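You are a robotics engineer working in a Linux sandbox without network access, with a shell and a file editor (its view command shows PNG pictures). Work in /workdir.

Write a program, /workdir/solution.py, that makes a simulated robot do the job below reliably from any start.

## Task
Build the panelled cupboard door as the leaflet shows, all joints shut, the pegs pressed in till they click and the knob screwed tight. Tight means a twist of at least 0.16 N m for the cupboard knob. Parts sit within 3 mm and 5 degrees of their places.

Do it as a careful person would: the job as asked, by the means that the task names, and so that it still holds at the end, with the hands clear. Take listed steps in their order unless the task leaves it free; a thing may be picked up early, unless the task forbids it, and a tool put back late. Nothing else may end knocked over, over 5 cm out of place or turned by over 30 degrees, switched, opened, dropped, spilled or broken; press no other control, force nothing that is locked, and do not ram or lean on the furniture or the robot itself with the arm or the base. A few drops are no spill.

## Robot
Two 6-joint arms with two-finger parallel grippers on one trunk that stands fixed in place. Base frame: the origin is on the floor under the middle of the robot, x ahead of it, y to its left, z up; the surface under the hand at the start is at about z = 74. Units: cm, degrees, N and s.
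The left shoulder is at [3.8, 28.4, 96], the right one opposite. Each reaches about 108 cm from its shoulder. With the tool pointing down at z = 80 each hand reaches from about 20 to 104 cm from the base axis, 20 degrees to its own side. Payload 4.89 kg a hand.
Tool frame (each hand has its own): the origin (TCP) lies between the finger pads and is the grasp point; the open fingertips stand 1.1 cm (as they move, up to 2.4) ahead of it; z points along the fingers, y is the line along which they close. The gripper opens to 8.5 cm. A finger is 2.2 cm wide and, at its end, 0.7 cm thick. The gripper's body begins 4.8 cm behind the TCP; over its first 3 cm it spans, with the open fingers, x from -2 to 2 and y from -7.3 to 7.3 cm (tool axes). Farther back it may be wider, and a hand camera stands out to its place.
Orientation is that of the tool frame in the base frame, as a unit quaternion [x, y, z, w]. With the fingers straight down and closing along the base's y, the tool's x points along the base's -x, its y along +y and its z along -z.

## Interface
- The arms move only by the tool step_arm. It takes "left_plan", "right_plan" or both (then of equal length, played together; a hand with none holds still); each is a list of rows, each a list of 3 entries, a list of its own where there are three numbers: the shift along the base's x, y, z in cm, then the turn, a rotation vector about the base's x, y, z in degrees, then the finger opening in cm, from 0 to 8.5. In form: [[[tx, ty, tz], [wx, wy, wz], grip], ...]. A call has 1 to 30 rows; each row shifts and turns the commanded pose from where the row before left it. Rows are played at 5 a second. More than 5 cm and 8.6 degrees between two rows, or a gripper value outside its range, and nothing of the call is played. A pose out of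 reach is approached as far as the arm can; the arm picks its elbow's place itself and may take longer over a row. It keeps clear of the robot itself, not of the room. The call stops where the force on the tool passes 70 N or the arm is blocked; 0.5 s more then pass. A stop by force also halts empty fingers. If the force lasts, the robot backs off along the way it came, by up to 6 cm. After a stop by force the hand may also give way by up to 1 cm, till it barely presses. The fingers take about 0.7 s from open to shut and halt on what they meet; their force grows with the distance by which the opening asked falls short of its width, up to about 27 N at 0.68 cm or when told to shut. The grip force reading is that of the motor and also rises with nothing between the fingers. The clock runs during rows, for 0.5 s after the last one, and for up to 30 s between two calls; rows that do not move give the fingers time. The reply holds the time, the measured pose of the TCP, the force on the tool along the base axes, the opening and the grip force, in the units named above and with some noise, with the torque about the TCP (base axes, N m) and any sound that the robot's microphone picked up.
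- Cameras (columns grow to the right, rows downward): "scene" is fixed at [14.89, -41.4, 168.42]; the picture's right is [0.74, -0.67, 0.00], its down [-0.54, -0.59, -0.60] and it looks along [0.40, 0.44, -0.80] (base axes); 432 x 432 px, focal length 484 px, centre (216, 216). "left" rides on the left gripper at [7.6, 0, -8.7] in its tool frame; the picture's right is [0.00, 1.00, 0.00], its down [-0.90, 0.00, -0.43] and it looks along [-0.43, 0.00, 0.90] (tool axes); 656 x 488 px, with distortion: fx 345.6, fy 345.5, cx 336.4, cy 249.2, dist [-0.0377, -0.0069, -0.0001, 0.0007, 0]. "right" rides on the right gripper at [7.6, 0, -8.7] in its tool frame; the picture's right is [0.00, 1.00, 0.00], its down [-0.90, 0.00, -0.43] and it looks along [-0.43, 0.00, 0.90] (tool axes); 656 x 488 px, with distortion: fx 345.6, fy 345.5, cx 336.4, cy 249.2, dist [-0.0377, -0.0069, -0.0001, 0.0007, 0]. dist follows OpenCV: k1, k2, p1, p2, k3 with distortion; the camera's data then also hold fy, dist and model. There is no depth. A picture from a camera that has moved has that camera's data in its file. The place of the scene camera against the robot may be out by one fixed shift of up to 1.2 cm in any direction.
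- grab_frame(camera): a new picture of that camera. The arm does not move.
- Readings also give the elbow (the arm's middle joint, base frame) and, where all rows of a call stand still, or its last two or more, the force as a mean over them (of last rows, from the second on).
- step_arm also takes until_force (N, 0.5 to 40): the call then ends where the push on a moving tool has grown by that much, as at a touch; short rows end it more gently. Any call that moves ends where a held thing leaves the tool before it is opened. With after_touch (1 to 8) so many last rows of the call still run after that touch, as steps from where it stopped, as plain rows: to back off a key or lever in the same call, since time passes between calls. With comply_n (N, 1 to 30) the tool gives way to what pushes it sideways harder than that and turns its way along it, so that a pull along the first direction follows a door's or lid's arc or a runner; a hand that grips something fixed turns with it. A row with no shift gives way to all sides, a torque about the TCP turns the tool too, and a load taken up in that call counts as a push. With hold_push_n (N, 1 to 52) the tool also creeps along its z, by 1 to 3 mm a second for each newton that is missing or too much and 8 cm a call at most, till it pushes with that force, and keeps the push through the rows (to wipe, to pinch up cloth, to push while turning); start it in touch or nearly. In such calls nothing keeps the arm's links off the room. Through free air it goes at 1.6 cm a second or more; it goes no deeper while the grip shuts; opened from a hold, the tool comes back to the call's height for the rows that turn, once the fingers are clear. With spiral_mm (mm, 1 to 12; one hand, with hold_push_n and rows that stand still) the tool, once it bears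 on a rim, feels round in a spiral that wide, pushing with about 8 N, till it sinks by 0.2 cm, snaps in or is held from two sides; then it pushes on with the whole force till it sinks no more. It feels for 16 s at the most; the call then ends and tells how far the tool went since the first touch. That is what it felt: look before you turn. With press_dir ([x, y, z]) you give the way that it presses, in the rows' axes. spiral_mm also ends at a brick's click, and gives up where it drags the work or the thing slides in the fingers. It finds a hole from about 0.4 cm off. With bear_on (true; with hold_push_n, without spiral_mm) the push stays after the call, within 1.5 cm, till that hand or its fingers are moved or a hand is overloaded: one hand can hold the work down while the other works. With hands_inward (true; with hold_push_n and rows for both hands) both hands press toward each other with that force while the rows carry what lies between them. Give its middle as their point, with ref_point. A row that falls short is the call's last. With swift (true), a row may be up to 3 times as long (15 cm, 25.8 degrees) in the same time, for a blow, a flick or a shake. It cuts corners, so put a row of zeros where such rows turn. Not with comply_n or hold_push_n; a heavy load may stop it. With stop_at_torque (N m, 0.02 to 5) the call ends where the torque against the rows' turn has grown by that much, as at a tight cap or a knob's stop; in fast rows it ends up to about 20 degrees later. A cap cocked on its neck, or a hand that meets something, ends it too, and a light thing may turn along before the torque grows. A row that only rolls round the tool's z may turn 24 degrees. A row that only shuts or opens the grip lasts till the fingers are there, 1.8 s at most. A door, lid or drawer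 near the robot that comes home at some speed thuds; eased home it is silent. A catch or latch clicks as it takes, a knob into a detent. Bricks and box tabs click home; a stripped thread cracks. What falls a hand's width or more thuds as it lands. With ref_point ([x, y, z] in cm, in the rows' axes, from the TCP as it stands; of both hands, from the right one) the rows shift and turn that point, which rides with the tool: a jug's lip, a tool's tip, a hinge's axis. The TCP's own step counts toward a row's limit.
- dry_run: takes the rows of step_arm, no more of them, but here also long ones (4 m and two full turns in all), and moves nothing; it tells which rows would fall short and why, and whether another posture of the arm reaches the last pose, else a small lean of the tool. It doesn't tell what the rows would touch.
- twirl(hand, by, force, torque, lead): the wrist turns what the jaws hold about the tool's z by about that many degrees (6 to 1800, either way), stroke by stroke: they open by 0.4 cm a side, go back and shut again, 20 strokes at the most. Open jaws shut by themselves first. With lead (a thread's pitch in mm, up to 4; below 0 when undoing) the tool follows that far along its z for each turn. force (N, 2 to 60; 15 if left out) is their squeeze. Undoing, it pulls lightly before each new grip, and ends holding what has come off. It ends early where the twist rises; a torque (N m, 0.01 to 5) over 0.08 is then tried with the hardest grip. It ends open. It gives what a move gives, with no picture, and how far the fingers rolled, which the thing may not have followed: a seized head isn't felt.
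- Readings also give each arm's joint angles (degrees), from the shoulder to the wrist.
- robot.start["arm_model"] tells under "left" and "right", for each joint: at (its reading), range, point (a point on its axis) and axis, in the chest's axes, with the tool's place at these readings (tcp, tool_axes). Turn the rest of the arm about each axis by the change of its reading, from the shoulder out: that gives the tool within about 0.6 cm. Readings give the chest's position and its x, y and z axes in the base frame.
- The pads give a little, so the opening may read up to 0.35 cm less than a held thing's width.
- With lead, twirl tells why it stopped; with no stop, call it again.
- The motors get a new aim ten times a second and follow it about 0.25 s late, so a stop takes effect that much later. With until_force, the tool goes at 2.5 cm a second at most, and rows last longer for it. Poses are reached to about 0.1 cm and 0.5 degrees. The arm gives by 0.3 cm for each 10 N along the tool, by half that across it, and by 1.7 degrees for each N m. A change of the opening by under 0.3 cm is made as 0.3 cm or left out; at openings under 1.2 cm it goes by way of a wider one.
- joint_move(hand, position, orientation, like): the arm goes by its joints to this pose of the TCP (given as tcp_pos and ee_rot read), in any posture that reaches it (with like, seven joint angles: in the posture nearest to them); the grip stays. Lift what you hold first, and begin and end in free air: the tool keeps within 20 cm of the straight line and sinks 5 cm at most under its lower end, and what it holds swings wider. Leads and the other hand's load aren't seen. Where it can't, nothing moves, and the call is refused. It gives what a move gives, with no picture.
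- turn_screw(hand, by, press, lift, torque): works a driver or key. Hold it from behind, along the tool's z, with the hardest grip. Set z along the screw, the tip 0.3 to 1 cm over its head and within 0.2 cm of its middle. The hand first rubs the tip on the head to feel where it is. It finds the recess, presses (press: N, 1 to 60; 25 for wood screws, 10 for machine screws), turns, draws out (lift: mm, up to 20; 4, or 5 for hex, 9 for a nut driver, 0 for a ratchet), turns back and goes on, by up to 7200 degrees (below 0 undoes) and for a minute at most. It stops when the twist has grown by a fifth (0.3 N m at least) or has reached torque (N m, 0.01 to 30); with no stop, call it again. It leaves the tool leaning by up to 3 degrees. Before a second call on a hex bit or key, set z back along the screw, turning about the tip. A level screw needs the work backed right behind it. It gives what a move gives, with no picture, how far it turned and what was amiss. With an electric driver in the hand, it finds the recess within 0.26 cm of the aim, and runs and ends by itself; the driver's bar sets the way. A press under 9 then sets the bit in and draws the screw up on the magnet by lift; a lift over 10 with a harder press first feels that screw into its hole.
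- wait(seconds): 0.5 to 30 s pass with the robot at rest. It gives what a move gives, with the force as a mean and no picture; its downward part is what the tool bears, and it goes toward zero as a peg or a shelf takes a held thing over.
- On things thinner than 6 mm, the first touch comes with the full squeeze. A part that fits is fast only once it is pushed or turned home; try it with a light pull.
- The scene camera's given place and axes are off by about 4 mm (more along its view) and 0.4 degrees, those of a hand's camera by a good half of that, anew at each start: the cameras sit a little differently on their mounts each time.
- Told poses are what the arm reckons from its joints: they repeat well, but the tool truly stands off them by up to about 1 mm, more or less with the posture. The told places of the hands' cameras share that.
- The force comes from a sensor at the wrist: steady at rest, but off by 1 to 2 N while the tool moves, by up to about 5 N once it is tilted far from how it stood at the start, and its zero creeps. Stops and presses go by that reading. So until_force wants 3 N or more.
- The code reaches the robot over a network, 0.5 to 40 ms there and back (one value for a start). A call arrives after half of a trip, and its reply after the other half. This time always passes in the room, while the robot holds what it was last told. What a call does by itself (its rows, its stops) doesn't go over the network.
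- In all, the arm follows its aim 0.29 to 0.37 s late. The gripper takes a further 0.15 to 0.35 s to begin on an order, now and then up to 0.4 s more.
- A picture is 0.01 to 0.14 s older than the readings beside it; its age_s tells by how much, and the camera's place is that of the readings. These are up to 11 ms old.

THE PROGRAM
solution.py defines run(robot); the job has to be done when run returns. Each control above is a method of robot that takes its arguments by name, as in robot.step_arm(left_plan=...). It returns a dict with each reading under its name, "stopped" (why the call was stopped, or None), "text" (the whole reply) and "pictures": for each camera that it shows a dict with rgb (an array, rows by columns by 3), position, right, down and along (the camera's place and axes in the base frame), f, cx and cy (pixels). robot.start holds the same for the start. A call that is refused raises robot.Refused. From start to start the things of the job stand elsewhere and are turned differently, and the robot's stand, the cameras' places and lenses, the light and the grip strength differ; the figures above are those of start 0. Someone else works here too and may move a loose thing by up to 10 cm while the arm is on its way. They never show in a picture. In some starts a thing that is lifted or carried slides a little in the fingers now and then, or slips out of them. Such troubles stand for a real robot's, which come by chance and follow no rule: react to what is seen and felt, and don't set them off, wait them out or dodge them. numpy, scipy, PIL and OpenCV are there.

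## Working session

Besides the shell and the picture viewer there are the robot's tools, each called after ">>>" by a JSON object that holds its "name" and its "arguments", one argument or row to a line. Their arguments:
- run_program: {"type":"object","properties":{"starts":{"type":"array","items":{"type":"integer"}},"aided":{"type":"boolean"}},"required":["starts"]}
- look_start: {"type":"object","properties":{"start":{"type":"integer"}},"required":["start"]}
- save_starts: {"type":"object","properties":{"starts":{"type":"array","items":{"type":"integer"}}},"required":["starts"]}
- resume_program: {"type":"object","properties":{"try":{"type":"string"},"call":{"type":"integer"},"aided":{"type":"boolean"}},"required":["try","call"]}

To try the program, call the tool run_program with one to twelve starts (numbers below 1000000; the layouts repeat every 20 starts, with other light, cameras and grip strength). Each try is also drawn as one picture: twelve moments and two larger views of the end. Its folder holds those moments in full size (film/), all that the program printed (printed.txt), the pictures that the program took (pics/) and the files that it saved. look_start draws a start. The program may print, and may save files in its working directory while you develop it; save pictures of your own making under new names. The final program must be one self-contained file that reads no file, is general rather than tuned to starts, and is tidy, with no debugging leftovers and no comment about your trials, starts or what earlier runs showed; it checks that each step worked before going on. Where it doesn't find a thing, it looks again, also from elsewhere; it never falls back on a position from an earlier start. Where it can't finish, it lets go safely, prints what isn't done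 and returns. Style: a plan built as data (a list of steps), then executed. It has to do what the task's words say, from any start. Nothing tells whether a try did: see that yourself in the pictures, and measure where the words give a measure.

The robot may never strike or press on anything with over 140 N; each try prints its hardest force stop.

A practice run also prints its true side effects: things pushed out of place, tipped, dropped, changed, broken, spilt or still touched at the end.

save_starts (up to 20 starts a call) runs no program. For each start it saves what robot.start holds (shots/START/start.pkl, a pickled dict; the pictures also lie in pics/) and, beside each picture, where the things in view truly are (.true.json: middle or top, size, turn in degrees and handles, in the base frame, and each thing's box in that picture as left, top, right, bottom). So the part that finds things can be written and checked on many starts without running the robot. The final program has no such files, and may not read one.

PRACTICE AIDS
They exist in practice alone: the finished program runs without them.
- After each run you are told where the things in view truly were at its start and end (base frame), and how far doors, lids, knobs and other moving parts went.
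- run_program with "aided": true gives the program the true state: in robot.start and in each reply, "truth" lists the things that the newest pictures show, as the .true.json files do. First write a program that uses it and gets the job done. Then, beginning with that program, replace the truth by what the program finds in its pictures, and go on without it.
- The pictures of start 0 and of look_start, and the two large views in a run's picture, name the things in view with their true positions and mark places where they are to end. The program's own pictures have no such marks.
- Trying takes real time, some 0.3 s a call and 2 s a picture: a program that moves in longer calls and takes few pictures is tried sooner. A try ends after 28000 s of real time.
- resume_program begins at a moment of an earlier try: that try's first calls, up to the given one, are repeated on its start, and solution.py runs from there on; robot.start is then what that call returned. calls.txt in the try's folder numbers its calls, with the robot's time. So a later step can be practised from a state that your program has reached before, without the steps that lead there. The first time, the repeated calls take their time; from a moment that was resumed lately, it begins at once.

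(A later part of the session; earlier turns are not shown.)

```bash
cd /workdir && cat src/40_arm.py src/50_bench.py
```

```text
# ---------------------------------------------------------------- the arms
# A tool pose is (x, y, z, yaw, lean). At yaw 0 the camera is on the robot's side of the fingers; a lean tips
# the fingers away from the camera, about the line along which they close.

def rotation(tool):
    c, s = np.cos(np.radians(tool[4])), np.sin(np.radians(tool[4]))
    return turn(tool[3]) @ np.array([[-c, 0, s], [0, 1, 0], [-s, 0, -c]])


def raised(tool, height):
    return tool + (0, 0, height, 0, 0)


@functools.lru_cache(None)
def hand_spheres(opening):
    """Spheres (x, y, z, radius) in the tool frame that outline the fingers, their links, the camera and the body."""
    parts = [corners(np.linspace(-1.1, 1.1, 5), np.outer((1, -1), (opening / 2, opening / 2 + thick)).ravel(),
                     (fingertip(opening) - depth,))
             for depth, thick in ((0, .75), (.7, .98), (1.4, 1.23), (2.2, 1.5), (3, 2.1), (3.9, 2.7))]
    parts += [corners((-2, 0, 2), np.linspace(-7.3, 7.3, 15), (-4.8,)),
              corners(np.linspace(4, 11, 7), np.linspace(-3, 3, 6), (-7,)), corners((11,), (-3, 0, 3), (-10, -13))]
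    return np.vstack([np.pad(np.vstack(parts), ((0, 0), (0, 1))), [(0, 0, z, 4.5) for z in (-9.5, -12, -16, -20)]])


class Posture:
    """How an arm stands at a tool pose: its stretch from the shoulder, its last joint's roll and its wrist."""

    def __init__(self, side, tool):
        axes, shoulder = rotation(tool), np.array([6, 42 * side, 96])
        wrist = tool[:3] - 24.2 * axes[:, 2]
        x, y, _ = wrist - shoulder
        heading = np.degrees(np.arctan2(y, x) + side * np.arcsin(13.4 / max(np.hypot(x, y), 14)))
        ahead, across, _ = turn(heading).T
        link = np.cross(axes[:, 2], across)
        knuckle = wrist - 10 * link / np.linalg.norm(link)
        self.stretch = np.hypot((knuckle - shoulder) @ ahead, knuckle[2] - shoulder[2])
        self.roll = np.degrees(np.arctan2(-link @ axes[:, 1], -link @ axes[:, 0]))
        self.yaw = heading + self.roll + wrap(tool[3] - heading - self.roll)
        self.spheres = np.column_stack([[wrist, knuckle, knuckle + 13.4 * side * across], [6] * 3])
        self.possible = (20 < self.stretch < 81 and abs(self.roll) < 168 and side * tool[1] > -36
                         and -72 < tool[4] < 37 and knuckle[2] > TABLE + 8)


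class Arm:
    def __init__(self, robot, name):
        self.robot, self.name, self.side = robot, name, SIDE[name]
        self.reply = robot.start
        self.opening = 8.5
        self.mount = np.zeros(6)
        self.clicks = 0
        self.rest = np.array([50, 52 * self.side, 104, 0, 0])

    def reading(self, name):
        return self.reply[f'{self.name}_{name}']

    @property
    def axes(self):
        return Rotation.from_quat(self.reading('ee_rot')).as_matrix()

    @property
    def tool(self):
        _, closing, pointing = self.axes.T
        yaw = np.degrees(np.arctan2(-closing[0], closing[1]))
        return np.array([*self.reading('tcp_pos'), yaw, np.degrees(np.arctan2(pointing @ turn(yaw)[:, 0], -pointing[2]))])

    def call(self, control, **arguments):
        """Runs a control of the robot and gives the reason for which it stopped, if any."""
        try:
            self.reply = getattr(self.robot, control)(**arguments)
        except self.robot.Refused as refusal:
            raise Trouble(f'the robot refused {control}: {refusal}')
        self.clicks += bool(re.search('snap|click', str(self.reply.get('heard'))))
        return self.reply['stopped']

    def play(self, rows, **options):
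        """Plays rows of (shift, turn). Tells whether they ended at the force that until_force asks for."""
        plan = [[list(map(float, shift)), list(map(float, twist)), float(self.opening)] for shift, twist in rows]
        for first in range(0, len(plan), 30):
            stopped = self.call('step_arm', **{f'{self.name}_plan': plan[first:first + 30]}, **options)
            if stopped and 'as much as was asked' in stopped:
                return True
            if stopped:
                raise Trouble(stopped)
        return False

    def line(self, start, goal, pace):
        """Tool poses a row apart from start to goal, turning the way round that the wrist allows."""
        start, goal = (np.array([*tool[:3], Posture(self.side, tool).yaw, tool[4]]) for tool in (start, goal))
        count = max(np.linalg.norm((goal - start)[:3]) / pace, np.linalg.norm((goal - start)[3:]) / 7.5)
        return np.linspace(start, goal, int(count) + 2)

    def rows(self, goal, pace):
        line = self.line(self.tool, goal, pace)
        axes = Rotation.from_matrix([self.axes] + [rotation(tool) for tool in line[1:]])
        return list(zip(np.diff(line[:, :3], axis=0), (axes[1:] * axes[:-1].inv()).as_rotvec(degrees=True)))

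    def move(self, goal, within=.5):
        """Goes straight to a tool pose through free air, and corrects what is left over."""
        for _ in range(3):
            self.play(self.rows(goal, 4 if self.opening else 3) + [STILL])
            miss = np.linalg.norm((self.tool - goal)[:3])
            if miss < within:
                return
        if miss > .5:
            raise Trouble(f'the {self.name} hand stays {miss:.1f} cm short of its aim')

    def rise(self):
        self.move(raised(self.tool, max(TABLE + 12 - self.tool[2], 0)))

    def touch(self, goal, force, pace=.5):
        """Feels its way toward a tool pose. Tells whether it met something."""
        return self.play(self.rows(goal, pace), until_force=force)

    def jaws(self, opening):
        self.opening = opening
        self.play([STILL])

    def holds(self, width):
        return -.45 < self.reading('opening') - width < .3

    def view(self):
        picture = self.robot.grab_frame(camera=self.name)['pictures'][self.name]
        return View(picture, self.reading('opening'), self.mount)


# ---------------------------------------------------------------- what is known of the table

@dataclass(frozen=True)
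class Grip:
    """A way to hold a thing: by which arm, where along it and how deep, how turned and how wide opened for it."""
    arm: Arm
    kind: Kind
    shift: float
    flip: float
    lean: float
    floor: float
    slack: float

    @property
    def opening(self):
        return self.kind.width + self.slack

    def tool(self, pose):
        c, s = np.cos(np.radians(self.lean)), np.sin(np.radians(self.lean))
        tip = fingertip(self.kind.width)
        x, y, yaw = compose(compose(pose, (self.shift, 0, self.flip)), ((.6 - tip) * s, 0, 0))
        return np.array([x, y, TABLE + self.floor + tip * c + 1.1 * abs(s), yaw, self.lean])

    def leaving(self, after):
        """The same hold once the tool has tipped and raised the thing so that it rests as the kind after."""
        lean = self.lean + (self.kind.tilt - after.tilt) * (1 if self.flip else -1)
        plain = replace(self, kind=after, shift=0, lean=lean, floor=0, slack=RELEASE)
        now, then = self.tool((0, 0, 0)), plain.tool((0, 0, 0))
        shift, _, floor = after.middle - then[:3] - rotation(then) @ rotation(now).T @ (self.kind.middle - now[:3])
        return replace(plain, shift=shift, floor=floor)


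def rim(kind):
    """Points round a kind's plan, at the height of its foot."""
    return np.unique(outline(kind)[0][::3] * (1, 1, 0), axis=0) + (0, 0, kind.boxes[0][2])


def alike(kind, pose):
    return [pose + (0, 0, angle) for angle in range(0, 360, kind.symmetry)]


class Bench:
    """The things on the table, and the room that they leave."""

    def __init__(self, robot):
        self.arms = [Arm(robot, name) for name in SIDE]
        self.active = self.arms[0]
        self.hinge, self.knob_stile = Thing('hinge stile', STILE), Thing('knob stile', STILE)
        self.batten, self.block, self.knob = Thing('batten', BATTEN), Thing('peg block', BLOCK), Thing('knob', KNOB)
        self.things = [self.batten, self.hinge, self.knob_stile, Thing('panel', PANEL), Thing('panel', PANEL), self.block,
                       Thing('dark rail', DARK_RAIL), Thing('end rail', RAIL), Thing('end rail', RAIL), self.knob]
        self.pegs = [Thing('peg', PEG, base=self.block, place=spot) for spot in PEG_SPOTS]
        self.table = self.leaflet = self.site = self.held = self.inspector = None
        self.surveys = self.block_yaw = 0
        self.done = set()

    @property
    def door(self):
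        return compose(self.hinge.pose, (0, -2.2, -90)) if self.hinge.slot else self.site

    def loose(self):
        return [thing for thing in self.things if not (thing.slot or thing.base or thing in (self.batten, self.block))]

    def built(self):
        return [thing for thing in self.things if thing.slot]

    def arms_near(self, thing):
        return sorted(self.arms, key=lambda arm: -arm.side * thing.pose[1])

    def lag(self, part, slot):
        """A part's pose against its slot, in the door's axes; the yaw as far as the part's symmetry tells."""
        off = relative(self.door, part.pose) - slot.place
        return np.append(off[:2], wrap(off[2], part.kind.symmetry))

    def solids(self, *skip):
        """The resting things, as (kind, pose)."""
        skip += self.held[:1] if self.held else ()
        return [(thing.kind, thing.pose) for thing in self.things + self.pegs if thing.pose is not None and thing not in skip]

    def clearance(self, spheres, solids):
        points = spheres[:, :3]
        gaps = [self.table[0, 1] + 3 - points[:, 0], (points @ self.leaflet.equations[:, :3].T + self.leaflet.equations[:, 3]).max(1)]
        for kind, pose in solids:
            local = abs(to_local(pose, points))
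            gaps += [(local - (x, y, top)).max(1) for x, y, _, top in kind.boxes]
        return (np.min(gaps, 0) - spheres[:, 3]).min()

    def room(self, arm, tool, opening, solids, load=()):
        """The least gap between the hand at a tool pose and all else; far below 0 where the arm cannot stand so."""
        posture = Posture(arm.side, tool)
        if not posture.possible:
            return -np.inf
        spheres = np.vstack([hand_spheres(opening), *load])
        spheres[:, :3] = spheres[:, :3] @ rotation(tool).T + tool[:3]
        return self.clearance(np.vstack([spheres, posture.spheres]), solids)

    def strain(self, arm, tool, opening, solids):
        """How awkward a tool pose is; infinite where it cannot be taken."""
        above = Posture(arm.side, raised(tool, HOVER))
        gap = self.room(arm, tool, opening, solids) if above.possible else -1
        if gap < .05:
            return np.inf
        return (6 * max(.8 - gap, 0) + max(above.stretch - 77, 0) + max(-arm.side * tool[1], 0) / 10
                + abs(above.roll) / 90 + max(tool[4] - 15, 0) / 5)

    def choose_grip(self, thing, start, goals, after=None, **limits):
        """The easiest grip that takes a thing from the start to one of the goals, given as (cost, pose), where it
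        may rest as another kind. Gives it with the poses at which it takes and leaves the thing, or None.
        Limits override those of the thing's kind."""
        kind, solids = replace(thing.kind, **limits), self.solids(thing)
        after = after or kind
        ends = [(0, pose) for pose in alike(kind, start)], [(cost, pose) for cost, goal in goals for pose in alike(after, goal)]
        options = itertools.product(self.arms, kind.shifts, (0, 180) if kind.symmetry == 360 else (0,),
                                    range(-kind.lean, kind.lean + 1, 5), kind.floors, (1.6, .8, RELEASE))
        grips = [Grip(arm, kind, *option) for arm, *option in options]

        def fuss(grip):
            return (abs(grip.lean) / 4 + abs(grip.shift) / 2 + 3 * (grip.floor - kind.floors[0]) + 1.5 / grip.slack ** 2
                    + 1.5 * (grip.arm is not self.active))

        best = np.inf, None
        for grip in sorted(grips, key=fuss):
            total, chosen = fuss(grip), []
            for end, hold in zip(ends, (grip, grip.leaving(after))):
                least, where = best[0] - total, None
                for cost, pose in end:
                    if cost < least and hold.floor > 0:
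                        cost += self.strain(hold.arm, hold.tool(pose), hold.opening, solids)
                        if cost < least:
                            least, where = cost, pose
                if where is None:
                    break
                total += least
                chosen.append(where)
            else:
                best = total, (grip, *chosen)
        return best[1]

    def vantage(self, arm, pose, aim):
        """A clear tool pose, turned like the flat pose, that has it at the aim in the tool frame; None if there is none."""
        for lean in (0, 10, 20, -10):
            tool = np.array([*to_world(pose, (0, 0, 2)), pose[2], lean])
            tool[:3] -= rotation(tool) @ aim
            if self.room(arm, tool, 8.5, self.solids()) > 1:
                return tool

    def route(self, arm, goal, load):
        """Waypoints to a tool pose: straight, else by way of a height, else also backing off from the leaflet."""
        if self.leaflet is None:
            return [goal]
        up, over = (np.maximum(tool, (0, -999, TABLE + 12, -999, -999)) for tool in (arm.tool, goal))
        backs = [np.minimum(tool, (self.batten.pose[0] - 22, 999, 999, 999, 999)) for tool in (up, over)]
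        solids = self.solids()

        def gap(way):
            return min(1.2, *(self.room(arm, tool, arm.opening, solids, load)
                              for a, b in zip([arm.tool] + way, way) for tool in arm.line(a, b, 2)[1:]))

        return max([[goal], [up, over, goal], [up, *backs, over, goal]], key=gap)

    def lane(self, slot, part, margin):
        """The box that a part sweeps on its way into a slot, as (kind, pose)."""
        x, y = abs(turn(slot.place[2])[:2, :2]) @ part.kind.half
        return Kind(((x + slot.lane / 2 + margin, y + margin, 0, THICK),)), compose(self.door, (slot.place[0] - slot.lane / 2, slot.place[1], 0))

    def in_the_way(self, slot, part):
        box, pose = self.lane(slot, part, 2)
        return [thing for thing in self.loose()
                if thing is not part and outside(box, to_local(pose, to_world(thing.pose, rim(thing.kind)))).min() < 0]

    def free_spots(self, thing, near):
        """Places for a thing off the door's ground and clear of all else, as (cost, pose), the best first."""
        cells = grid(*(np.arange(low, high, .5) for low, high in self.table), TABLE)
        ground = Kind(((17.5, 18, 0, 0),)), compose(self.door, (-17.5, 0, 0))
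        low, high = self.leaflet.min_bound[:2], self.leaflet.max_bound[:2]
        gaps = [outside(kind, to_local(pose, cells)) for kind, pose in self.solids(thing) + [ground]]
        gaps += [np.maximum(low - cells[..., :2], cells[..., :2] - high).max(-1) - 2,
                 np.minimum(cells[..., :2] - self.table[:, 0], self.table[:, 1] - cells[..., :2]).min(-1)]
        gaps = np.min(gaps, 0)
        centres = np.argwhere(gaps[::3, ::3] > thing.kind.half[1]) * 3
        spots = []
        for yaw in range(0, min(thing.kind.symmetry, 180), 15):
            index = np.rint(centres[:, None] + (rim(thing.kind) @ turn(yaw).T)[:, :2] * 2).astype(int)
            gap = gaps[tuple(np.clip(index, 0, np.array(gaps.shape) - 1).T)].min(0)
            places = cells[tuple(centres.T)][:, :2]
            costs = np.linalg.norm(places - near[:2], axis=1) / 8 + 2 * np.maximum(3 - gap, 0) + np.maximum(places[:, 0] - 75, 0) / 3
            spots += [(costs[i], np.append(places[i], yaw + flip)) for i in np.argsort(costs + 99 * (gap < 1))[:25:3]
                      for flip in range(0, thing.kind.symmetry, 180) if gap[i] >= 1]
        return sorted(spots, key=lambda spot: spot[0])[:60]

    def choose_site(self):
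        """Where along the batten to build: by the hinge stile if it lies there, and clear of the peg block."""
        face = compose(self.batten.pose, (0, .8, -90))
        lying = relative(face, self.hinge.pose)

        def cost(shift):
            x, y, _ = to_local(compose(face, (0, shift, 0)), to_world(self.block.pose, rim(BLOCK))).T
            gap = np.min([np.maximum(-27 - x, abs(y) - 15.5), np.maximum(-33.5 - x, abs(y) - 11.2)])
            return 10 * max(3 - gap, 0) + abs(shift - lying[1] * (lying[0] > -8)) / 2 + abs(shift) / 4

        self.site = compose(face, (0, min(np.arange(-4.5, 4.6, .1), key=cost), 0))
```

```bash
cd /workdir && cat src/60_handling.py
```

```text
# ---------------------------------------------------------------- looking and handling

class Workshop(Bench):
    """Looks at the things and moves them, one arm at a time while the other rests."""

    def travel(self, arm, goal, opening=None):
        if arm is not self.active:
            self.travel(self.active, self.active.rest)
            self.active = arm
        if opening is not None:
            arm.opening = opening
        load = []
        if self.held:
            thing, grip, pose = self.held
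            tool = grip.tool(pose)
            load = [np.pad((to_world(pose, rim(thing.kind)) - tool[:3]) @ rotation(tool), ((0, 0), (0, 1)))]
        for tool in self.route(arm, goal, load):
            if np.abs(wrap(tool - arm.tool)).max() > .6:
                arm.move(tool)
        if opening is not None and abs(arm.reading('opening') - opening) > .3:
            arm.jaws(opening)
        if self.held and not arm.holds(self.held[0].kind.width):
            raise Trouble(f'the {self.held[0].name} has left the fingers')

    def view(self, arm):
        view = arm.view()
        if self.table is None:
            view.set_tint(grid(np.arange(58, 86), np.arange(-40, 41), TABLE))
            return view
        bare = grid(*(np.arange(low, high) for low, high in self.table), TABLE).reshape(-1, 3)
        bare = bare[((bare < self.leaflet.min_bound) | (bare > self.leaflet.max_bound)).any(1)]
        view.set_tint(bare[~covered(bare, view.position, self.solids())])
        return view

    def measure(self, thing, views):
        """Where the views show a thing that is near its last place; None if they do not."""
        if thing is self.knob:
            score, pose = find_knob(views, thing.pose[:2, None] + (-1.5, 1.5), [])
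            return pose if score > (.28 if len(views) == 1 else .47) else None
        pose, share = fit(thing.kind, thing.pose, views, self.solids(thing))
        return pose if share > .3 else None

    def locate(self, arm, thing, views=None):
        """Updates a thing's place from a new picture, or from the given ones."""
        views = views or [self.view(arm)]
        pose = self.measure(thing, views)
        if pose is None:
            raise Trouble(f'the {thing.name} is not seen where it lay')
        thing.place = pose
        return views[0]

    def survey(self):
        """Looks over the whole table, each time from other places, and finds the parts that are not where they lay."""
        sway = np.array([(0, 0, 0, 0, 0), (-3, 4, -2, 10, 0), (1, -4, -4, -10, 0)][self.surveys % 3])
        self.surveys += 1
        self.inspector = None
        views = []
        for arm in sorted(self.arms, key=lambda arm: arm is not self.active):
            for x, y, z, lean in ((56, 11, 114, -10), (74, 11, 112, 0), (74, 42, 112, 0), (56, 42, 114, -10)):
                self.travel(arm, sway + (x, 4 + y * arm.side, z, 0, lean), 8.5)
                views.append(self.view(arm))
        if self.site is None:
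            self.find_fixtures(views)
        for view in views:
            view.hide(self.leaflet.points)
        for thing in self.things[1:]:
            if thing.place is not None and thing.base is None:
                thing.place = self.measure(thing, views)
        for kind, height, mark in ((STILE, 2.7, brassiness), (PANEL, 2, None), (BLOCK, 2, None), (RAIL, 2.4, paleness)):
            lost = [thing for thing in self.things if thing.place is None and thing.kind.boxes == kind.boxes]
            if lost:
                self.find_parts(views, lost, height, mark)
        if self.knob.place is None:
            score, pose = find_knob(views, self.table + (1, -1), self.solids())
            if score < .4:
                raise Trouble('the knob is not found')
            self.knob.place = pose
        return views

    def find_fixtures(self, views):
        batten = find_batten(views)
        if batten is None:
            raise Trouble('the batten is not found')
        self.batten.place = fit(BATTEN, batten, views)[0]
        self.table, self.leaflet = find_table(views, batten), ConvexHull(find_leaflet(views, batten))

    def find_parts(self, views, lost, height, mark):
        """Finds parts of one shape, and tells them apart by a mark that rises from the first to the last."""
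        kind = lost[-1].kind
        chart = Chart(views, self.table + (-2, 2), height)
        likeness = np.max([chart.like(thing.kind.colour) for thing in lost], 0)
        solids, poses = self.solids(), []
        for thing in lost:
            for taken, pose in solids:
                likeness *= outside(taken, to_local(pose, chart.points)) > .5
            score, pose = chart.match(kind, likeness, prior=-1. * (chart.points[..., 0] > self.table[0, 1] - 1.5))
            pose, share = max((fit(kind, pose + (0, 0, flip), views, solids) for flip in (0, 180)), key=lambda found: found[1])
            if score < .2 or share < .25:
                raise Trouble(f'a {thing.name} is not found')
            poses.append(pose)
            solids.append((kind, pose))
        if kind is BLOCK:
            poses[0][2] = self.block_yaw = self.block_yaw + wrap(poses[0][2] - self.block_yaw, 180)
        for thing, pose in zip(lost, sorted(poses, key=lambda pose: mark(views, pose)) if mark else poses):
            thing.place, thing.groove_seen = pose, False

    def unseat(self, part):
        """Notes that a part no longer sits in the door."""
        self.done.discard(part.slot.name)
        part.slot = None
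        if part is self.knob_stile:
            for inner in self.built():
                inner.place, inner.base = inner.pose, None

    def find_groove(self, rail):
        """Looks at an end rail's sides, and turns its pose so that the groove is on its +y side."""
        depths = {}
        for side, arm in itertools.product((1, -1), self.arms_near(rail)):
            tool = self.vantage(arm, rail.pose - (0, 0, 90 * side), (-3.5, 0, 7))
            if tool is None or side in depths or max(depths.values(), default=0) > .3:
                continue
            self.travel(arm, tool, 0)
            depth = groove_depth(self.locate(arm, rail), rail.pose, side, self.solids(rail))
            if depth is not None:
                depths[side] = depth
        if sum(side * (depth - .17) for side, depth in depths.items()) < 0:
            rail.place = rail.place + (0, 0, 180)
        rail.groove_seen = len(depths) == 2 or max(depths.values(), default=0) > .3

    def inspect(self, arm):
        """Looks at the door from above. Parts that are seen off their places count as not built in."""
        tool = self.vantage(arm, compose(self.door, (-12, 0, 0)), (1.9, 0, 19))
        if tool is None:
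            raise Trouble('the door cannot be looked at from above')
        self.travel(arm, tool, 8.5)
        views = [self.view(arm)]
        for part in self.built():
            if part.base is None:
                self.locate(arm, part, views)
        self.inspector = arm
        if self.knob.base and stud_is_bare(views[0], self.knob_stile.pose):
            self.knob.kind, self.knob.base, self.knob.place = KNOB, None, None
            self.done -= {'knob set', 'knob tight'}
            raise Trouble('the knob is not on its stud')
        for part in self.built():
            if (abs(self.lag(part, part.slot)) > (.3, .6, 4)).any():
                self.unseat(part)
        if self.built() == [self.hinge] and (abs(relative(self.site, self.door)) > (.5, 3, 2)).any():
            self.unseat(self.hinge)

    def approach(self, thing, grip, pose):
        """Hovers over a thing and looks at it anew, unless it has fallen and was just examined. The poses are the
        thing's own or, where it is symmetric, alike."""
        turned = relative(thing.pose, pose)
        self.travel(grip.arm, raised(grip.tool(pose), HOVER), 8.5)
        if not thing.kind.tilt and (thing.base or thing) in self.things:
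            self.locate(grip.arm, thing.base or thing)
        return compose(thing.pose, turned)

    def grasp(self, thing, grip, pose):
        """From above a thing, comes down round it and closes the fingers."""
        arm = grip.arm
        arm.opening = grip.opening
        arm.move(raised(grip.tool(pose), HOVER - 1.5), .08)
        if arm.touch(grip.tool(pose), 6) and arm.tool[2] - grip.tool(pose)[2] > .3:
            raise Trouble(f'the fingers met something on their way down to the {thing.name}')
        self.held = thing, grip, None
        arm.jaws(0)
        if not arm.holds(thing.kind.width):
            raise Trouble(f'the fingers shut to {arm.reading("opening")} cm, which is not the {thing.name}')

    def lift(self, thing, grip, pose):
        pose = self.approach(thing, grip, pose)
        self.grasp(thing, grip, pose)
        self.held = thing, grip, pose
        grip.arm.move(raised(grip.tool(pose), HOVER))

    def lower(self, grip, pose):
        """Lowers the held thing at a pose till it rests. Gives how far above its level that is."""
        tool = grip.tool(pose)
        self.travel(grip.arm, raised(tool, HOVER))
        grip.arm.touch(raised(tool, 1), 5)
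        for force in (4, 12):
            grip.arm.touch(raised(tool, -.8), force, .2)
            if grip.arm.tool[2] - tool[2] < 1:
                break
        return grip.arm.tool[2] - tool[2]

    def let_go(self):
        (thing, grip, _), self.held = self.held, None
        grip.arm.jaws(max(grip.arm.reading('opening'), thing.kind.width + RELEASE))
        grip.arm.move(raised(grip.arm.tool, HOVER))

    def carry(self, thing, grip, start, goal):
        self.lift(thing, grip, start)
        if self.lower(grip, goal) > 1:
            raise Trouble(f'something lies where the {thing.name} was to be set down')
        thing.place = goal
        self.let_go()
        self.locate(grip.arm, thing)

    def park(self, thing, onward=None, **limits):
        """Moves a thing off the door's ground; with an onward pose, to where one grip can take it on to that."""
        if thing is self.knob:
            self.right_knob()
        spots = self.free_spots(thing, thing.pose if onward is None else onward)
        if onward is not None:
            spots = list(itertools.islice((spot for spot in spots if self.choose_grip(thing, spot[1], [(0, onward)], **limits)), 16))
        choice = self.choose_grip(thing, thing.pose, spots)
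        if choice is None:
            raise Trouble(f'there is no way to move the {thing.name} aside')
        self.carry(thing, *choice)

    def way_to(self, thing, goal, **limits):
        """A grip that takes a thing to the goal, if need be after moving it or its nearest neighbour."""
        if not self.choose_grip(thing, thing.pose, [(0, thing.pose)]):
            others = [other for other in self.loose() if other is not thing]
            if others:
                self.park(min(others, key=lambda other: outside(other.kind, to_local(other.pose, to_world(thing.pose, rim(thing.kind)))).min()))
        if not self.choose_grip(thing, thing.pose, [(0, goal)], **limits):
            self.park(thing, goal, **limits)
        choice = self.choose_grip(thing, thing.pose, [(0, goal)], **limits)
        if choice is None:
            raise Trouble(f'no grip takes the {thing.name} to its place')
        return choice

    def tip(self, thing, *kinds):
        """Sets a fallen thing down on a free and handy spot, as the first of the kinds that one grip can make of it.
        Tells whether there was such a grip."""
        spots = [(np.linalg.norm((spot - thing.pose)[:2]) / 8, spot * (1, 1, 0))
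                 for near in corners((50, 65), (-40, -25, 25, 40), (0,)) for _, spot in self.free_spots(thing, near)[:1]]
        for after in kinds:
            if choice := self.choose_grip(thing, thing.pose, spots, after):
                grip, start, goal = choice
                self.lift(thing, grip, start)
                self.lower(grip.leaving(after), goal)
                thing.kind, thing.place = after, goal
                self.let_go()
                return True
        return False

    def look_down(self, thing):
        """A picture from straight above a thing."""
        for height, yaw, arm in itertools.product((8, 14), (0, 45, -45, 90, -90, 135, -135), self.arms_near(thing)):
            tool = self.vantage(arm, np.append(thing.pose[:2], yaw), (7, 0, height))
            if tool is not None:
                self.travel(arm, tool, 8.5)
                return self.view(arm)
        raise Trouble(f'the {thing.name} cannot be looked at from above')

    def right_knob(self):
        """Looks how the knob rests, and turns it over till it stands on its foot."""
        knob = self.knob
        for _ in range(6):
            kind, score, pose = knob_attitude(self.look_down(knob), knob.pose)
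            if score < .3:
                raise Trouble('the knob is not seen where it lay')
            knob.kind, knob.place = kind, pose
            if kind is KNOB:
                return
            if not self.tip(knob, KNOB if kind is LYING_KNOB else replace(LYING_KNOB, symmetry=ROUND), kind):
                break
        raise Trouble('the knob does not stand up')

    def examine(self, peg, reach):
        """Looks from three sides whether a peg is within reach of its place, and notes where and how it rests."""
        near, views = peg.pose[:2], []
        for yaw in (-80, 0, 80):
            for arm in self.arms_near(peg):
                if (tool := self.vantage(arm, np.append(near, yaw), (0, 0, 9))) is not None:
                    self.travel(arm, tool, 8.5)
                    views.append(self.view(arm))
                    break
        if len(views) > 1:
            belief, tilt, level, pose = fit_peg(views, near[:, None] + (-reach, reach), self.solids(*self.pegs))
            others = [other.pose for other in self.pegs if other is not peg and other.place is not None]
            if belief > .66 and all(np.linalg.norm((pose - other)[:2]) > .8 for other in others):
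                if tilt or peg.base is None or np.linalg.norm(pose[:2] - near) > .4:
                    peg.kind, peg.base, peg.place = peg_kind(tilt, level), None, pose
                return True
        peg.base = peg.place = None
        return False

    def find_pegs(self, views):
        """Looks whether the loose pegs are where they were, and searches the likeliest places for those that are not."""
        for peg in self.pegs:
            if peg.place is not None and peg.kind is not PRESSED_PEG:
                self.examine(peg, .4 if peg.base else 1.5)
        known = [peg.pose for peg in self.pegs if peg.place is not None]
        places = itertools.islice(likely_pegs(views, self.table, self.solids(*self.pegs), known), 8)
        for peg in self.pegs:
            while peg.place is None and (place := next(places, None)) is not None:
                peg.place = place
                self.examine(peg, 1.5)

    def right_peg(self, peg):
        """Stands a fallen peg on its tip, if a hand can get at it."""
        for _ in range(4):
            if peg.place is None or not peg.kind.tilt or not (self.tip(peg, STANDING_PEG, LYING_PEG) or self.take_endwise(peg)):
                return
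            if not self.examine(peg, 2.5):
                raise Trouble('the peg is not seen where it was set down')

    def take_endwise(self, peg):
        """Moves a peg that lies on the table close along a side, holding it by its ends. Tells whether it can."""
        kind, place = peg.kind, peg.place
        for angle, endwise in ENDWISE_PEGS.items():
            peg.kind, peg.place = endwise, place + (0, 0, angle)
            if kind.boxes == LYING_PEG.boxes and self.tip(peg, endwise):
                return True
        peg.kind, peg.place = kind, place
        return False

    def secure(self):
        """Puts back what is still held, or else sets it down on the spot; then lets go and lifts the hand."""
        arm = self.active
        if self.held:
            thing, grip, pose = self.held
            if pose is not None and arm.holds(thing.kind.width):
                try:
                    arm.rise()
                    self.lower(grip, pose)
                except Trouble:
                    arm.touch(raised(arm.tool, TABLE - arm.tool[2]), 5)
            self.let_go()
        arm.rise()

    def take_stock(self):
        """After a trouble, frees the hand and looks where everything now is."""
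        self.secure()
        views = self.survey()
        if self.hinge.slot:
            self.inspect(self.active)
        if self.knob_stile.slot:
            self.find_pegs(views)
```

```bash
cd /workdir && cat src/70_steps.py src/80_run.py
```

```text
# ---------------------------------------------------------------- the steps

def look_around(shop):
    for arm in shop.arms:
        shop.travel(arm, arm.rest)
    shop.survey()


def true_camera(shop, index):
    """Measures how a hand's camera sits, by looking at resting parts with the wrist turned all round."""
    arm = shop.arms[index]
    parts = [thing for thing in shop.loose() if thing is not shop.knob]
    for part in sorted(parts, key=lambda part: np.linalg.norm(part.pose[:2] - (60, 30 * arm.side))):
        x, y, _ = part.pose
        heading = -Posture(arm.side, np.array([x, y, 90, 0, 0])).roll
        tools = [np.array([x, y + aside, TABLE + height, heading + roll, 0]) for height, aside, rolls in
                 ((18, 3, (45, 135)), (9.5, 0, (135, 45, -45, -135)), (18, -3, (-135, -45))) for roll in rolls]
        if all(shop.room(arm, tool, 8.5, shop.solids()) > 2 for tool in tools):
            break
    else:
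        raise Trouble(f'the {arm.name} hand has no room to turn above any part')
    views = []
    for tool in tools:
        shop.travel(arm, tool, 8.5)
        views.append(shop.view(arm))
    mount = calibrate(views, [(thing.kind, thing.pose) for thing in parts if np.linalg.norm(thing.pose[:2] - (x, y)) < 22])
    if mount is None:
        raise Trouble(f'the views of the {arm.name} camera do not agree')
    arm.mount = mount


def lay_out(shop):
    shop.survey()
    shop.choose_site()


def in_lane(shop, part, slot):
    behind, aside, yaw = shop.lag(part, slot)
    return -slot.lane - 3 < behind < .5 and abs(aside) < (5 if part is shop.hinge else 1) and abs(yaw) < 10


def join(shop, slot):
    """Brings a part to the start of its lane, slides it home and looks whether it sits."""
    start = compose(shop.door, np.add(slot.place, (-slot.lane, 0, 0)))
    part = min((thing for thing in shop.loose() if thing.name == slot.part),
               key=lambda thing: np.linalg.norm((thing.pose - start)[:2]))
    for thing in shop.in_the_way(slot, part):
        shop.park(thing)
    for _ in range(3):
        if part.kind is RAIL and not part.groove_seen:
            shop.find_groove(part)
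        if in_lane(shop, part, slot):
            break
        shop.carry(part, *shop.way_to(part, start))
    else:
        raise Trouble(f'the {part.name} does not lie in its lane')
    if part is shop.knob_stile:
        straighten_rails(shop)
    slide(shop, part, slot)
    if part is shop.knob_stile:
        for inner in shop.built():
            if inner.kind is not STILE:
                inner.base, inner.place = shop.hinge, relative(SLOTS[0].place, np.array(inner.slot.place))
    shop.inspect(shop.active)
    if part.slot is None:
        raise Trouble(f'the {part.name} is not seen sitting in its place')


def straighten_rails(shop):
    """Slides those rails home again whose free tenons would miss the knob stile's mortises."""
    for rail in shop.built():
        _, aside, yaw = shop.lag(rail, rail.slot)
        if rail.kind.boxes == RAIL.boxes and abs(aside - RAIL.half[0] * np.radians(yaw)) > .24:
            slide(shop, rail, rail.slot)


def slide(shop, part, slot):
    """Holds a part on the table and pushes it along its lane till it stops; feels sideways if it stops short."""
    part.place = part.pose - (0, 0, wrap(part.pose[2] - shop.door[2] - slot.place[2]) - shop.lag(part, slot)[2])
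    choice = shop.choose_grip(part, part.pose, [(0, compose(shop.door, slot.place))], symmetry=360)
    if choice is None:
        raise Trouble(f'no grip slides the {part.name} home')
    grip, arm = choice[0], choice[0].arm
    if shop.hinge.slot and arm is not shop.inspector:
        shop.inspect(arm)
    shop.grasp(part, grip, shop.approach(part, grip, part.pose))
    start = shop.lag(part, slot)[0]

    def tool(behind, aside=0):
        return grip.tool(compose(shop.door, np.add(slot.place, (behind, aside, 0))))

    arm.touch(tool(start), 12, .3)
    short = -start
    for aside in (0, .15, -.15, .3, -.3):
        arm.touch(tool(max(start, -short - 1.2), aside), 12, .4)
        if not arm.touch(tool(max(start, -1), aside), 15, .4):
            arm.touch(tool(2, aside), 20 if part is shop.knob_stile else 12, .15)
        short = (tool(0) - arm.tool)[:3] @ turn(shop.door[2])[:, 0]
        if short < .3:
            part.place, part.slot = compose(shop.door, slot.place), slot
            shop.let_go()
            return
    arm.touch(tool(-slot.lane), 20, .4)
    part.place = compose(shop.door, np.add(slot.place, (-slot.lane, 0, 0)))
    raise Trouble(f'the {part.name} stops {short:.1f} cm short of its place')


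def square_door(shop):
    """Presses the knob stile toward the batten and shifts it sideways till the joints are shut and square."""
    stile, ahead, left = shop.knob_stile, *turn(shop.site[2]).T[:2]
    for tolerance in (1, 1, 1.3, 1.6, None):
        shop.inspect(shop.active)
        if stile.slot is None:
            raise Trouble('the knob stile is not seen sitting in its place')
        off = shop.lag(stile, stile.slot)
        if (abs(off) < np.multiply((.1, .1, .3), tolerance or 2)).all():
            return
        choice = tolerance and shop.choose_grip(stile, stile.pose, [(0, stile.pose)])
        if not choice:
            raise Trouble(f'the knob stile stays {np.hypot(*off[:2]):.1f} cm and {abs(off[2]):.1f} degrees off its place')
        grip, arm = choice[0], choice[0].arm
        shop.travel(arm, raised(grip.tool(stile.pose), HOVER), grip.opening)
        shop.grasp(stile, grip, stile.pose)
        flush = grip.tool((*stile.pose[:2], shop.site[2] - 90))
        arm.touch(flush, 12, .2)
        arm.touch(flush + (*(2 * ahead), 0, 0), 15, .15)
        arm.play([STILL] * 5 + [(-off[1] / 5 * left, STILL[1])] * 5 + [STILL] * 3, hold_push_n=15, press_dir=list(ahead))
        shop.let_go()


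def search_pattern(step, along, across):
    """Points of a honeycomb within an ellipse, from the middle outward."""
    points = [((i + j % 2 / 2) * step, j * step * .87) for i in range(-9, 10) for j in range(-9, 10)]
    return sorted((p for p in points if np.hypot(p[0] / along, p[1] / across) <= 1), key=lambda p: np.hypot(p[0] / along, p[1] / across))


def peg_joint(shop, stile_name, along):
    """Sets a peg into a hole of a stile, unless a dropped one has fallen into it, and presses it in."""
    stile = next(thing for thing in shop.built() if thing.name == stile_name)
    spot = np.array([along, .7, 0])
    for peg in shop.pegs:
        if peg.place is not None and not peg.kind.tilt and np.linalg.norm((peg.pose - compose(stile.pose, spot))[:2]) < .5:
            peg.base = peg.place = None
    if not (any(peg.place is None for peg in shop.pegs) and press_peg(shop, stile, spot)):
        set_peg(shop, stile, spot)
        if not press_peg(shop, stile, spot):
            raise Trouble('no peg is felt standing in the hole')
    peg = next(peg for peg in shop.pegs if peg.place is None)
    peg.kind, peg.base, peg.place = PRESSED_PEG, stile, spot


def set_peg(shop, stile, spot):
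    """Takes a peg, a dropped one first, and feels it into a hole. Its place counts as unknown till it is pressed."""
    for peg in shop.pegs:
        shop.right_peg(peg)
    hole = compose(stile.pose, spot)
    spare = [peg for peg in shop.pegs if peg.place is not None and peg.base not in shop.built() and not peg.kind.tilt]
    for peg in sorted(spare, key=lambda peg: (peg.base is shop.block, np.linalg.norm((peg.pose - hole)[:2]))):
        if choice := shop.choose_grip(peg, peg.pose, [(0, hole)], PEG):
            break
    else:
        raise Trouble('no peg can be brought to the hole')
    grip, start, goal = choice
    arm, put, turned = grip.arm, grip.leaving(PEG), spot + relative(hole, goal)
    shop.lift(peg, grip, start)
    shop.travel(arm, raised(put.tool(goal), HOVER))
    shop.locate(arm, stile)
    for offset in search_pattern(.3, .95, .55):
        tool = put.tool(compose(compose(stile.pose, turned), (*offset, 0)))
        arm.move(raised(tool, 3), .08)
        arm.touch(raised(tool, -.7), 6, .3)
        if arm.tool[2] - tool[2] < .6:
            break
        arm.move(raised(arm.tool, tool[2] + 3 - arm.tool[2]))
    else:
        raise Trouble('the peg does not go into the hole')
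    peg.base = peg.place = None
    shop.let_go()


def press_peg(shop, stile, spot):
    """Feels with the shut fingers whether a peg stands in a hole, and if so presses it till it clicks."""
    hole = compose(stile.pose, spot)
    choice = shop.choose_grip(Thing('peg head', PEG_HEAD), hole, [(0, hole)])
    if choice is None:
        raise Trouble('no hand can press the peg')
    grip, pose, _ = choice
    arm, tool = grip.arm, grip.tool(pose)

    def clicked():
        return sum(arm.clicks for arm in shop.arms) > sum(peg.kind is PRESSED_PEG for peg in shop.pegs)

    shop.travel(arm, raised(tool, 3), 0)
    arm.move(raised(tool, 2), .1)
    if felt := arm.touch(raised(tool, -.8), 5, .3):
        arm.touch(raised(tool, -3.5), 25, .2)
        if not clicked():
            arm.play([STILL] * 25, hold_push_n=52, press_dir=[0, 0, -1])
        if not clicked():
            raise Trouble('the peg does not click')
    arm.move(raised(tool, 3))
    return felt


def seat_knob(shop):
    """Feels the knob onto the stud and gives it its first half turn."""
    knob, stile = shop.knob, shop.knob_stile
    shop.right_knob()
    grip, start, goal = shop.way_to(knob, compose(stile.pose, (*STUD[:2], 0)), after=SEATED_KNOB, lean=0)
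    arm = grip.arm
    shop.lift(knob, grip, start)
    yaw = goal[2] - Posture(arm.side, grip.tool(goal)).roll

    def tool(spot, offset, height):
        return raised(grip.tool(compose((*compose(stile.pose, (*spot, 0))[:2], yaw), (*offset, 0))), height)

    def feel(spot, offset, level):
        """The height at which the knob's foot comes to rest, by the tool."""
        arm.move(tool(spot, offset, level + .7), .04)
        arm.touch(tool(spot, offset, level - 1.2), 4, .1)
        height = arm.tool[2] - tool(spot, offset, 0)[2]
        arm.move(raised(arm.tool, level + .7 - height))
        return height

    shop.travel(arm, tool(STUD[:2], (0, 0), HOVER + 1))
    shop.locate(arm, stile)
    top = feel(STUD[:2] + (-2.2, 0), (0, 0), THICK + .3) + STUD[2] - THICK
    arm.move(raised(arm.tool, 1.5))
    for offset in search_pattern(.11, .75, .4):
        arm.move(tool(STUD[:2], offset, top + .4), .04)
        arm.touch(tool(STUD[:2], offset, top - 1.5), 4, .1)
        sunk = tool(STUD[:2], offset, top)[2] - arm.tool[2]
        if .25 < sunk < .8:
            break
        arm.move(raised(arm.tool, sunk + .4))
    else:
        raise Trouble('the knob does not go onto the stud')
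    arm.play([((0, 0, 0), (0, 0, -8))] * 18, hold_push_n=5)
    knob.kind, knob.base, knob.place = SEATED_KNOB, stile, np.array([*STUD[:2], 0])
    shop.held = knob, grip, None


def screw_knob(shop):
    """Turns the knob till the twist rises."""
    if not shop.held:
        choice = shop.choose_grip(shop.knob, shop.knob.pose, [(0, shop.knob.pose)])
        if choice is None:
            raise Trouble('no hand can take the knob on its stud')
        grip, pose, _ = choice
        shop.travel(grip.arm, raised(grip.tool(pose), HOVER), grip.opening)
        shop.grasp(shop.knob, grip, pose)
    arm = shop.active
    centre = arm.tool[:2]
    for _ in range(12):
        stopped = arm.call('twirl', hand=arm.name, by=360, force=20, torque=.25, lead=1)
        if stopped and 'torque asked' in stopped:
            shop.let_go()
            return
        if stopped:
            raise Trouble(stopped)
        arm.move(np.array([*centre, *arm.tool[2:4], 0]), .1)
    raise Trouble('the knob does not come tight')


# ---------------------------------------------------------------- the plan

@dataclass(frozen=True)
class Step:
    name: str
    action: callable
    arguments: tuple = ()


PEG_HOLES = [(stile, where, along * way) for stile, way in (('hinge stile', 1), ('knob stile', -1))
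             for where, along in (('left', 12.5), ('middle', 0), ('right', -12.5))]

PLAN = [Step('first look', look_around),
        *(Step(f'{name} camera', true_camera, (index,)) for index, name in enumerate(SIDE)),
        Step('site of the door', lay_out),
        *(Step(slot.name, join, (slot,)) for slot in SLOTS),
        Step('joints shut', square_door),
        *(Step(f'{where} peg of the {stile}', peg_joint, (stile, along)) for stile, where, along in PEG_HOLES),
        Step('knob set', seat_knob),
        Step('knob tight', screw_knob),
        Step('door square', square_door)]

ATTEMPTS = 6


def run(robot):
    shop = Workshop(robot)
    attempts = {step.name: 0 for step in PLAN}
    troubled = False
    while (left := [step for step in PLAN if step.name not in shop.done]) and attempts[left[0].name] < ATTEMPTS:
        step = left[0]
        try:
            if troubled:
                shop.take_stock()
                troubled = False
            else:
                step.action(shop, *step.arguments)
                shop.done.add(step.name)
                attempts[step.name] += 1
        except Exception as trouble:
            print(f'{step.name}: {trouble}')
            attempts[step.name] += 1
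            troubled = True
    try:
        shop.secure()
        shop.travel(shop.active, shop.active.rest)
    except Trouble as trouble:
        print(f'standing clear: {trouble}')
    print('Not done: ' + ', '.join(step.name for step in left) if left else 'The door is built.')
```

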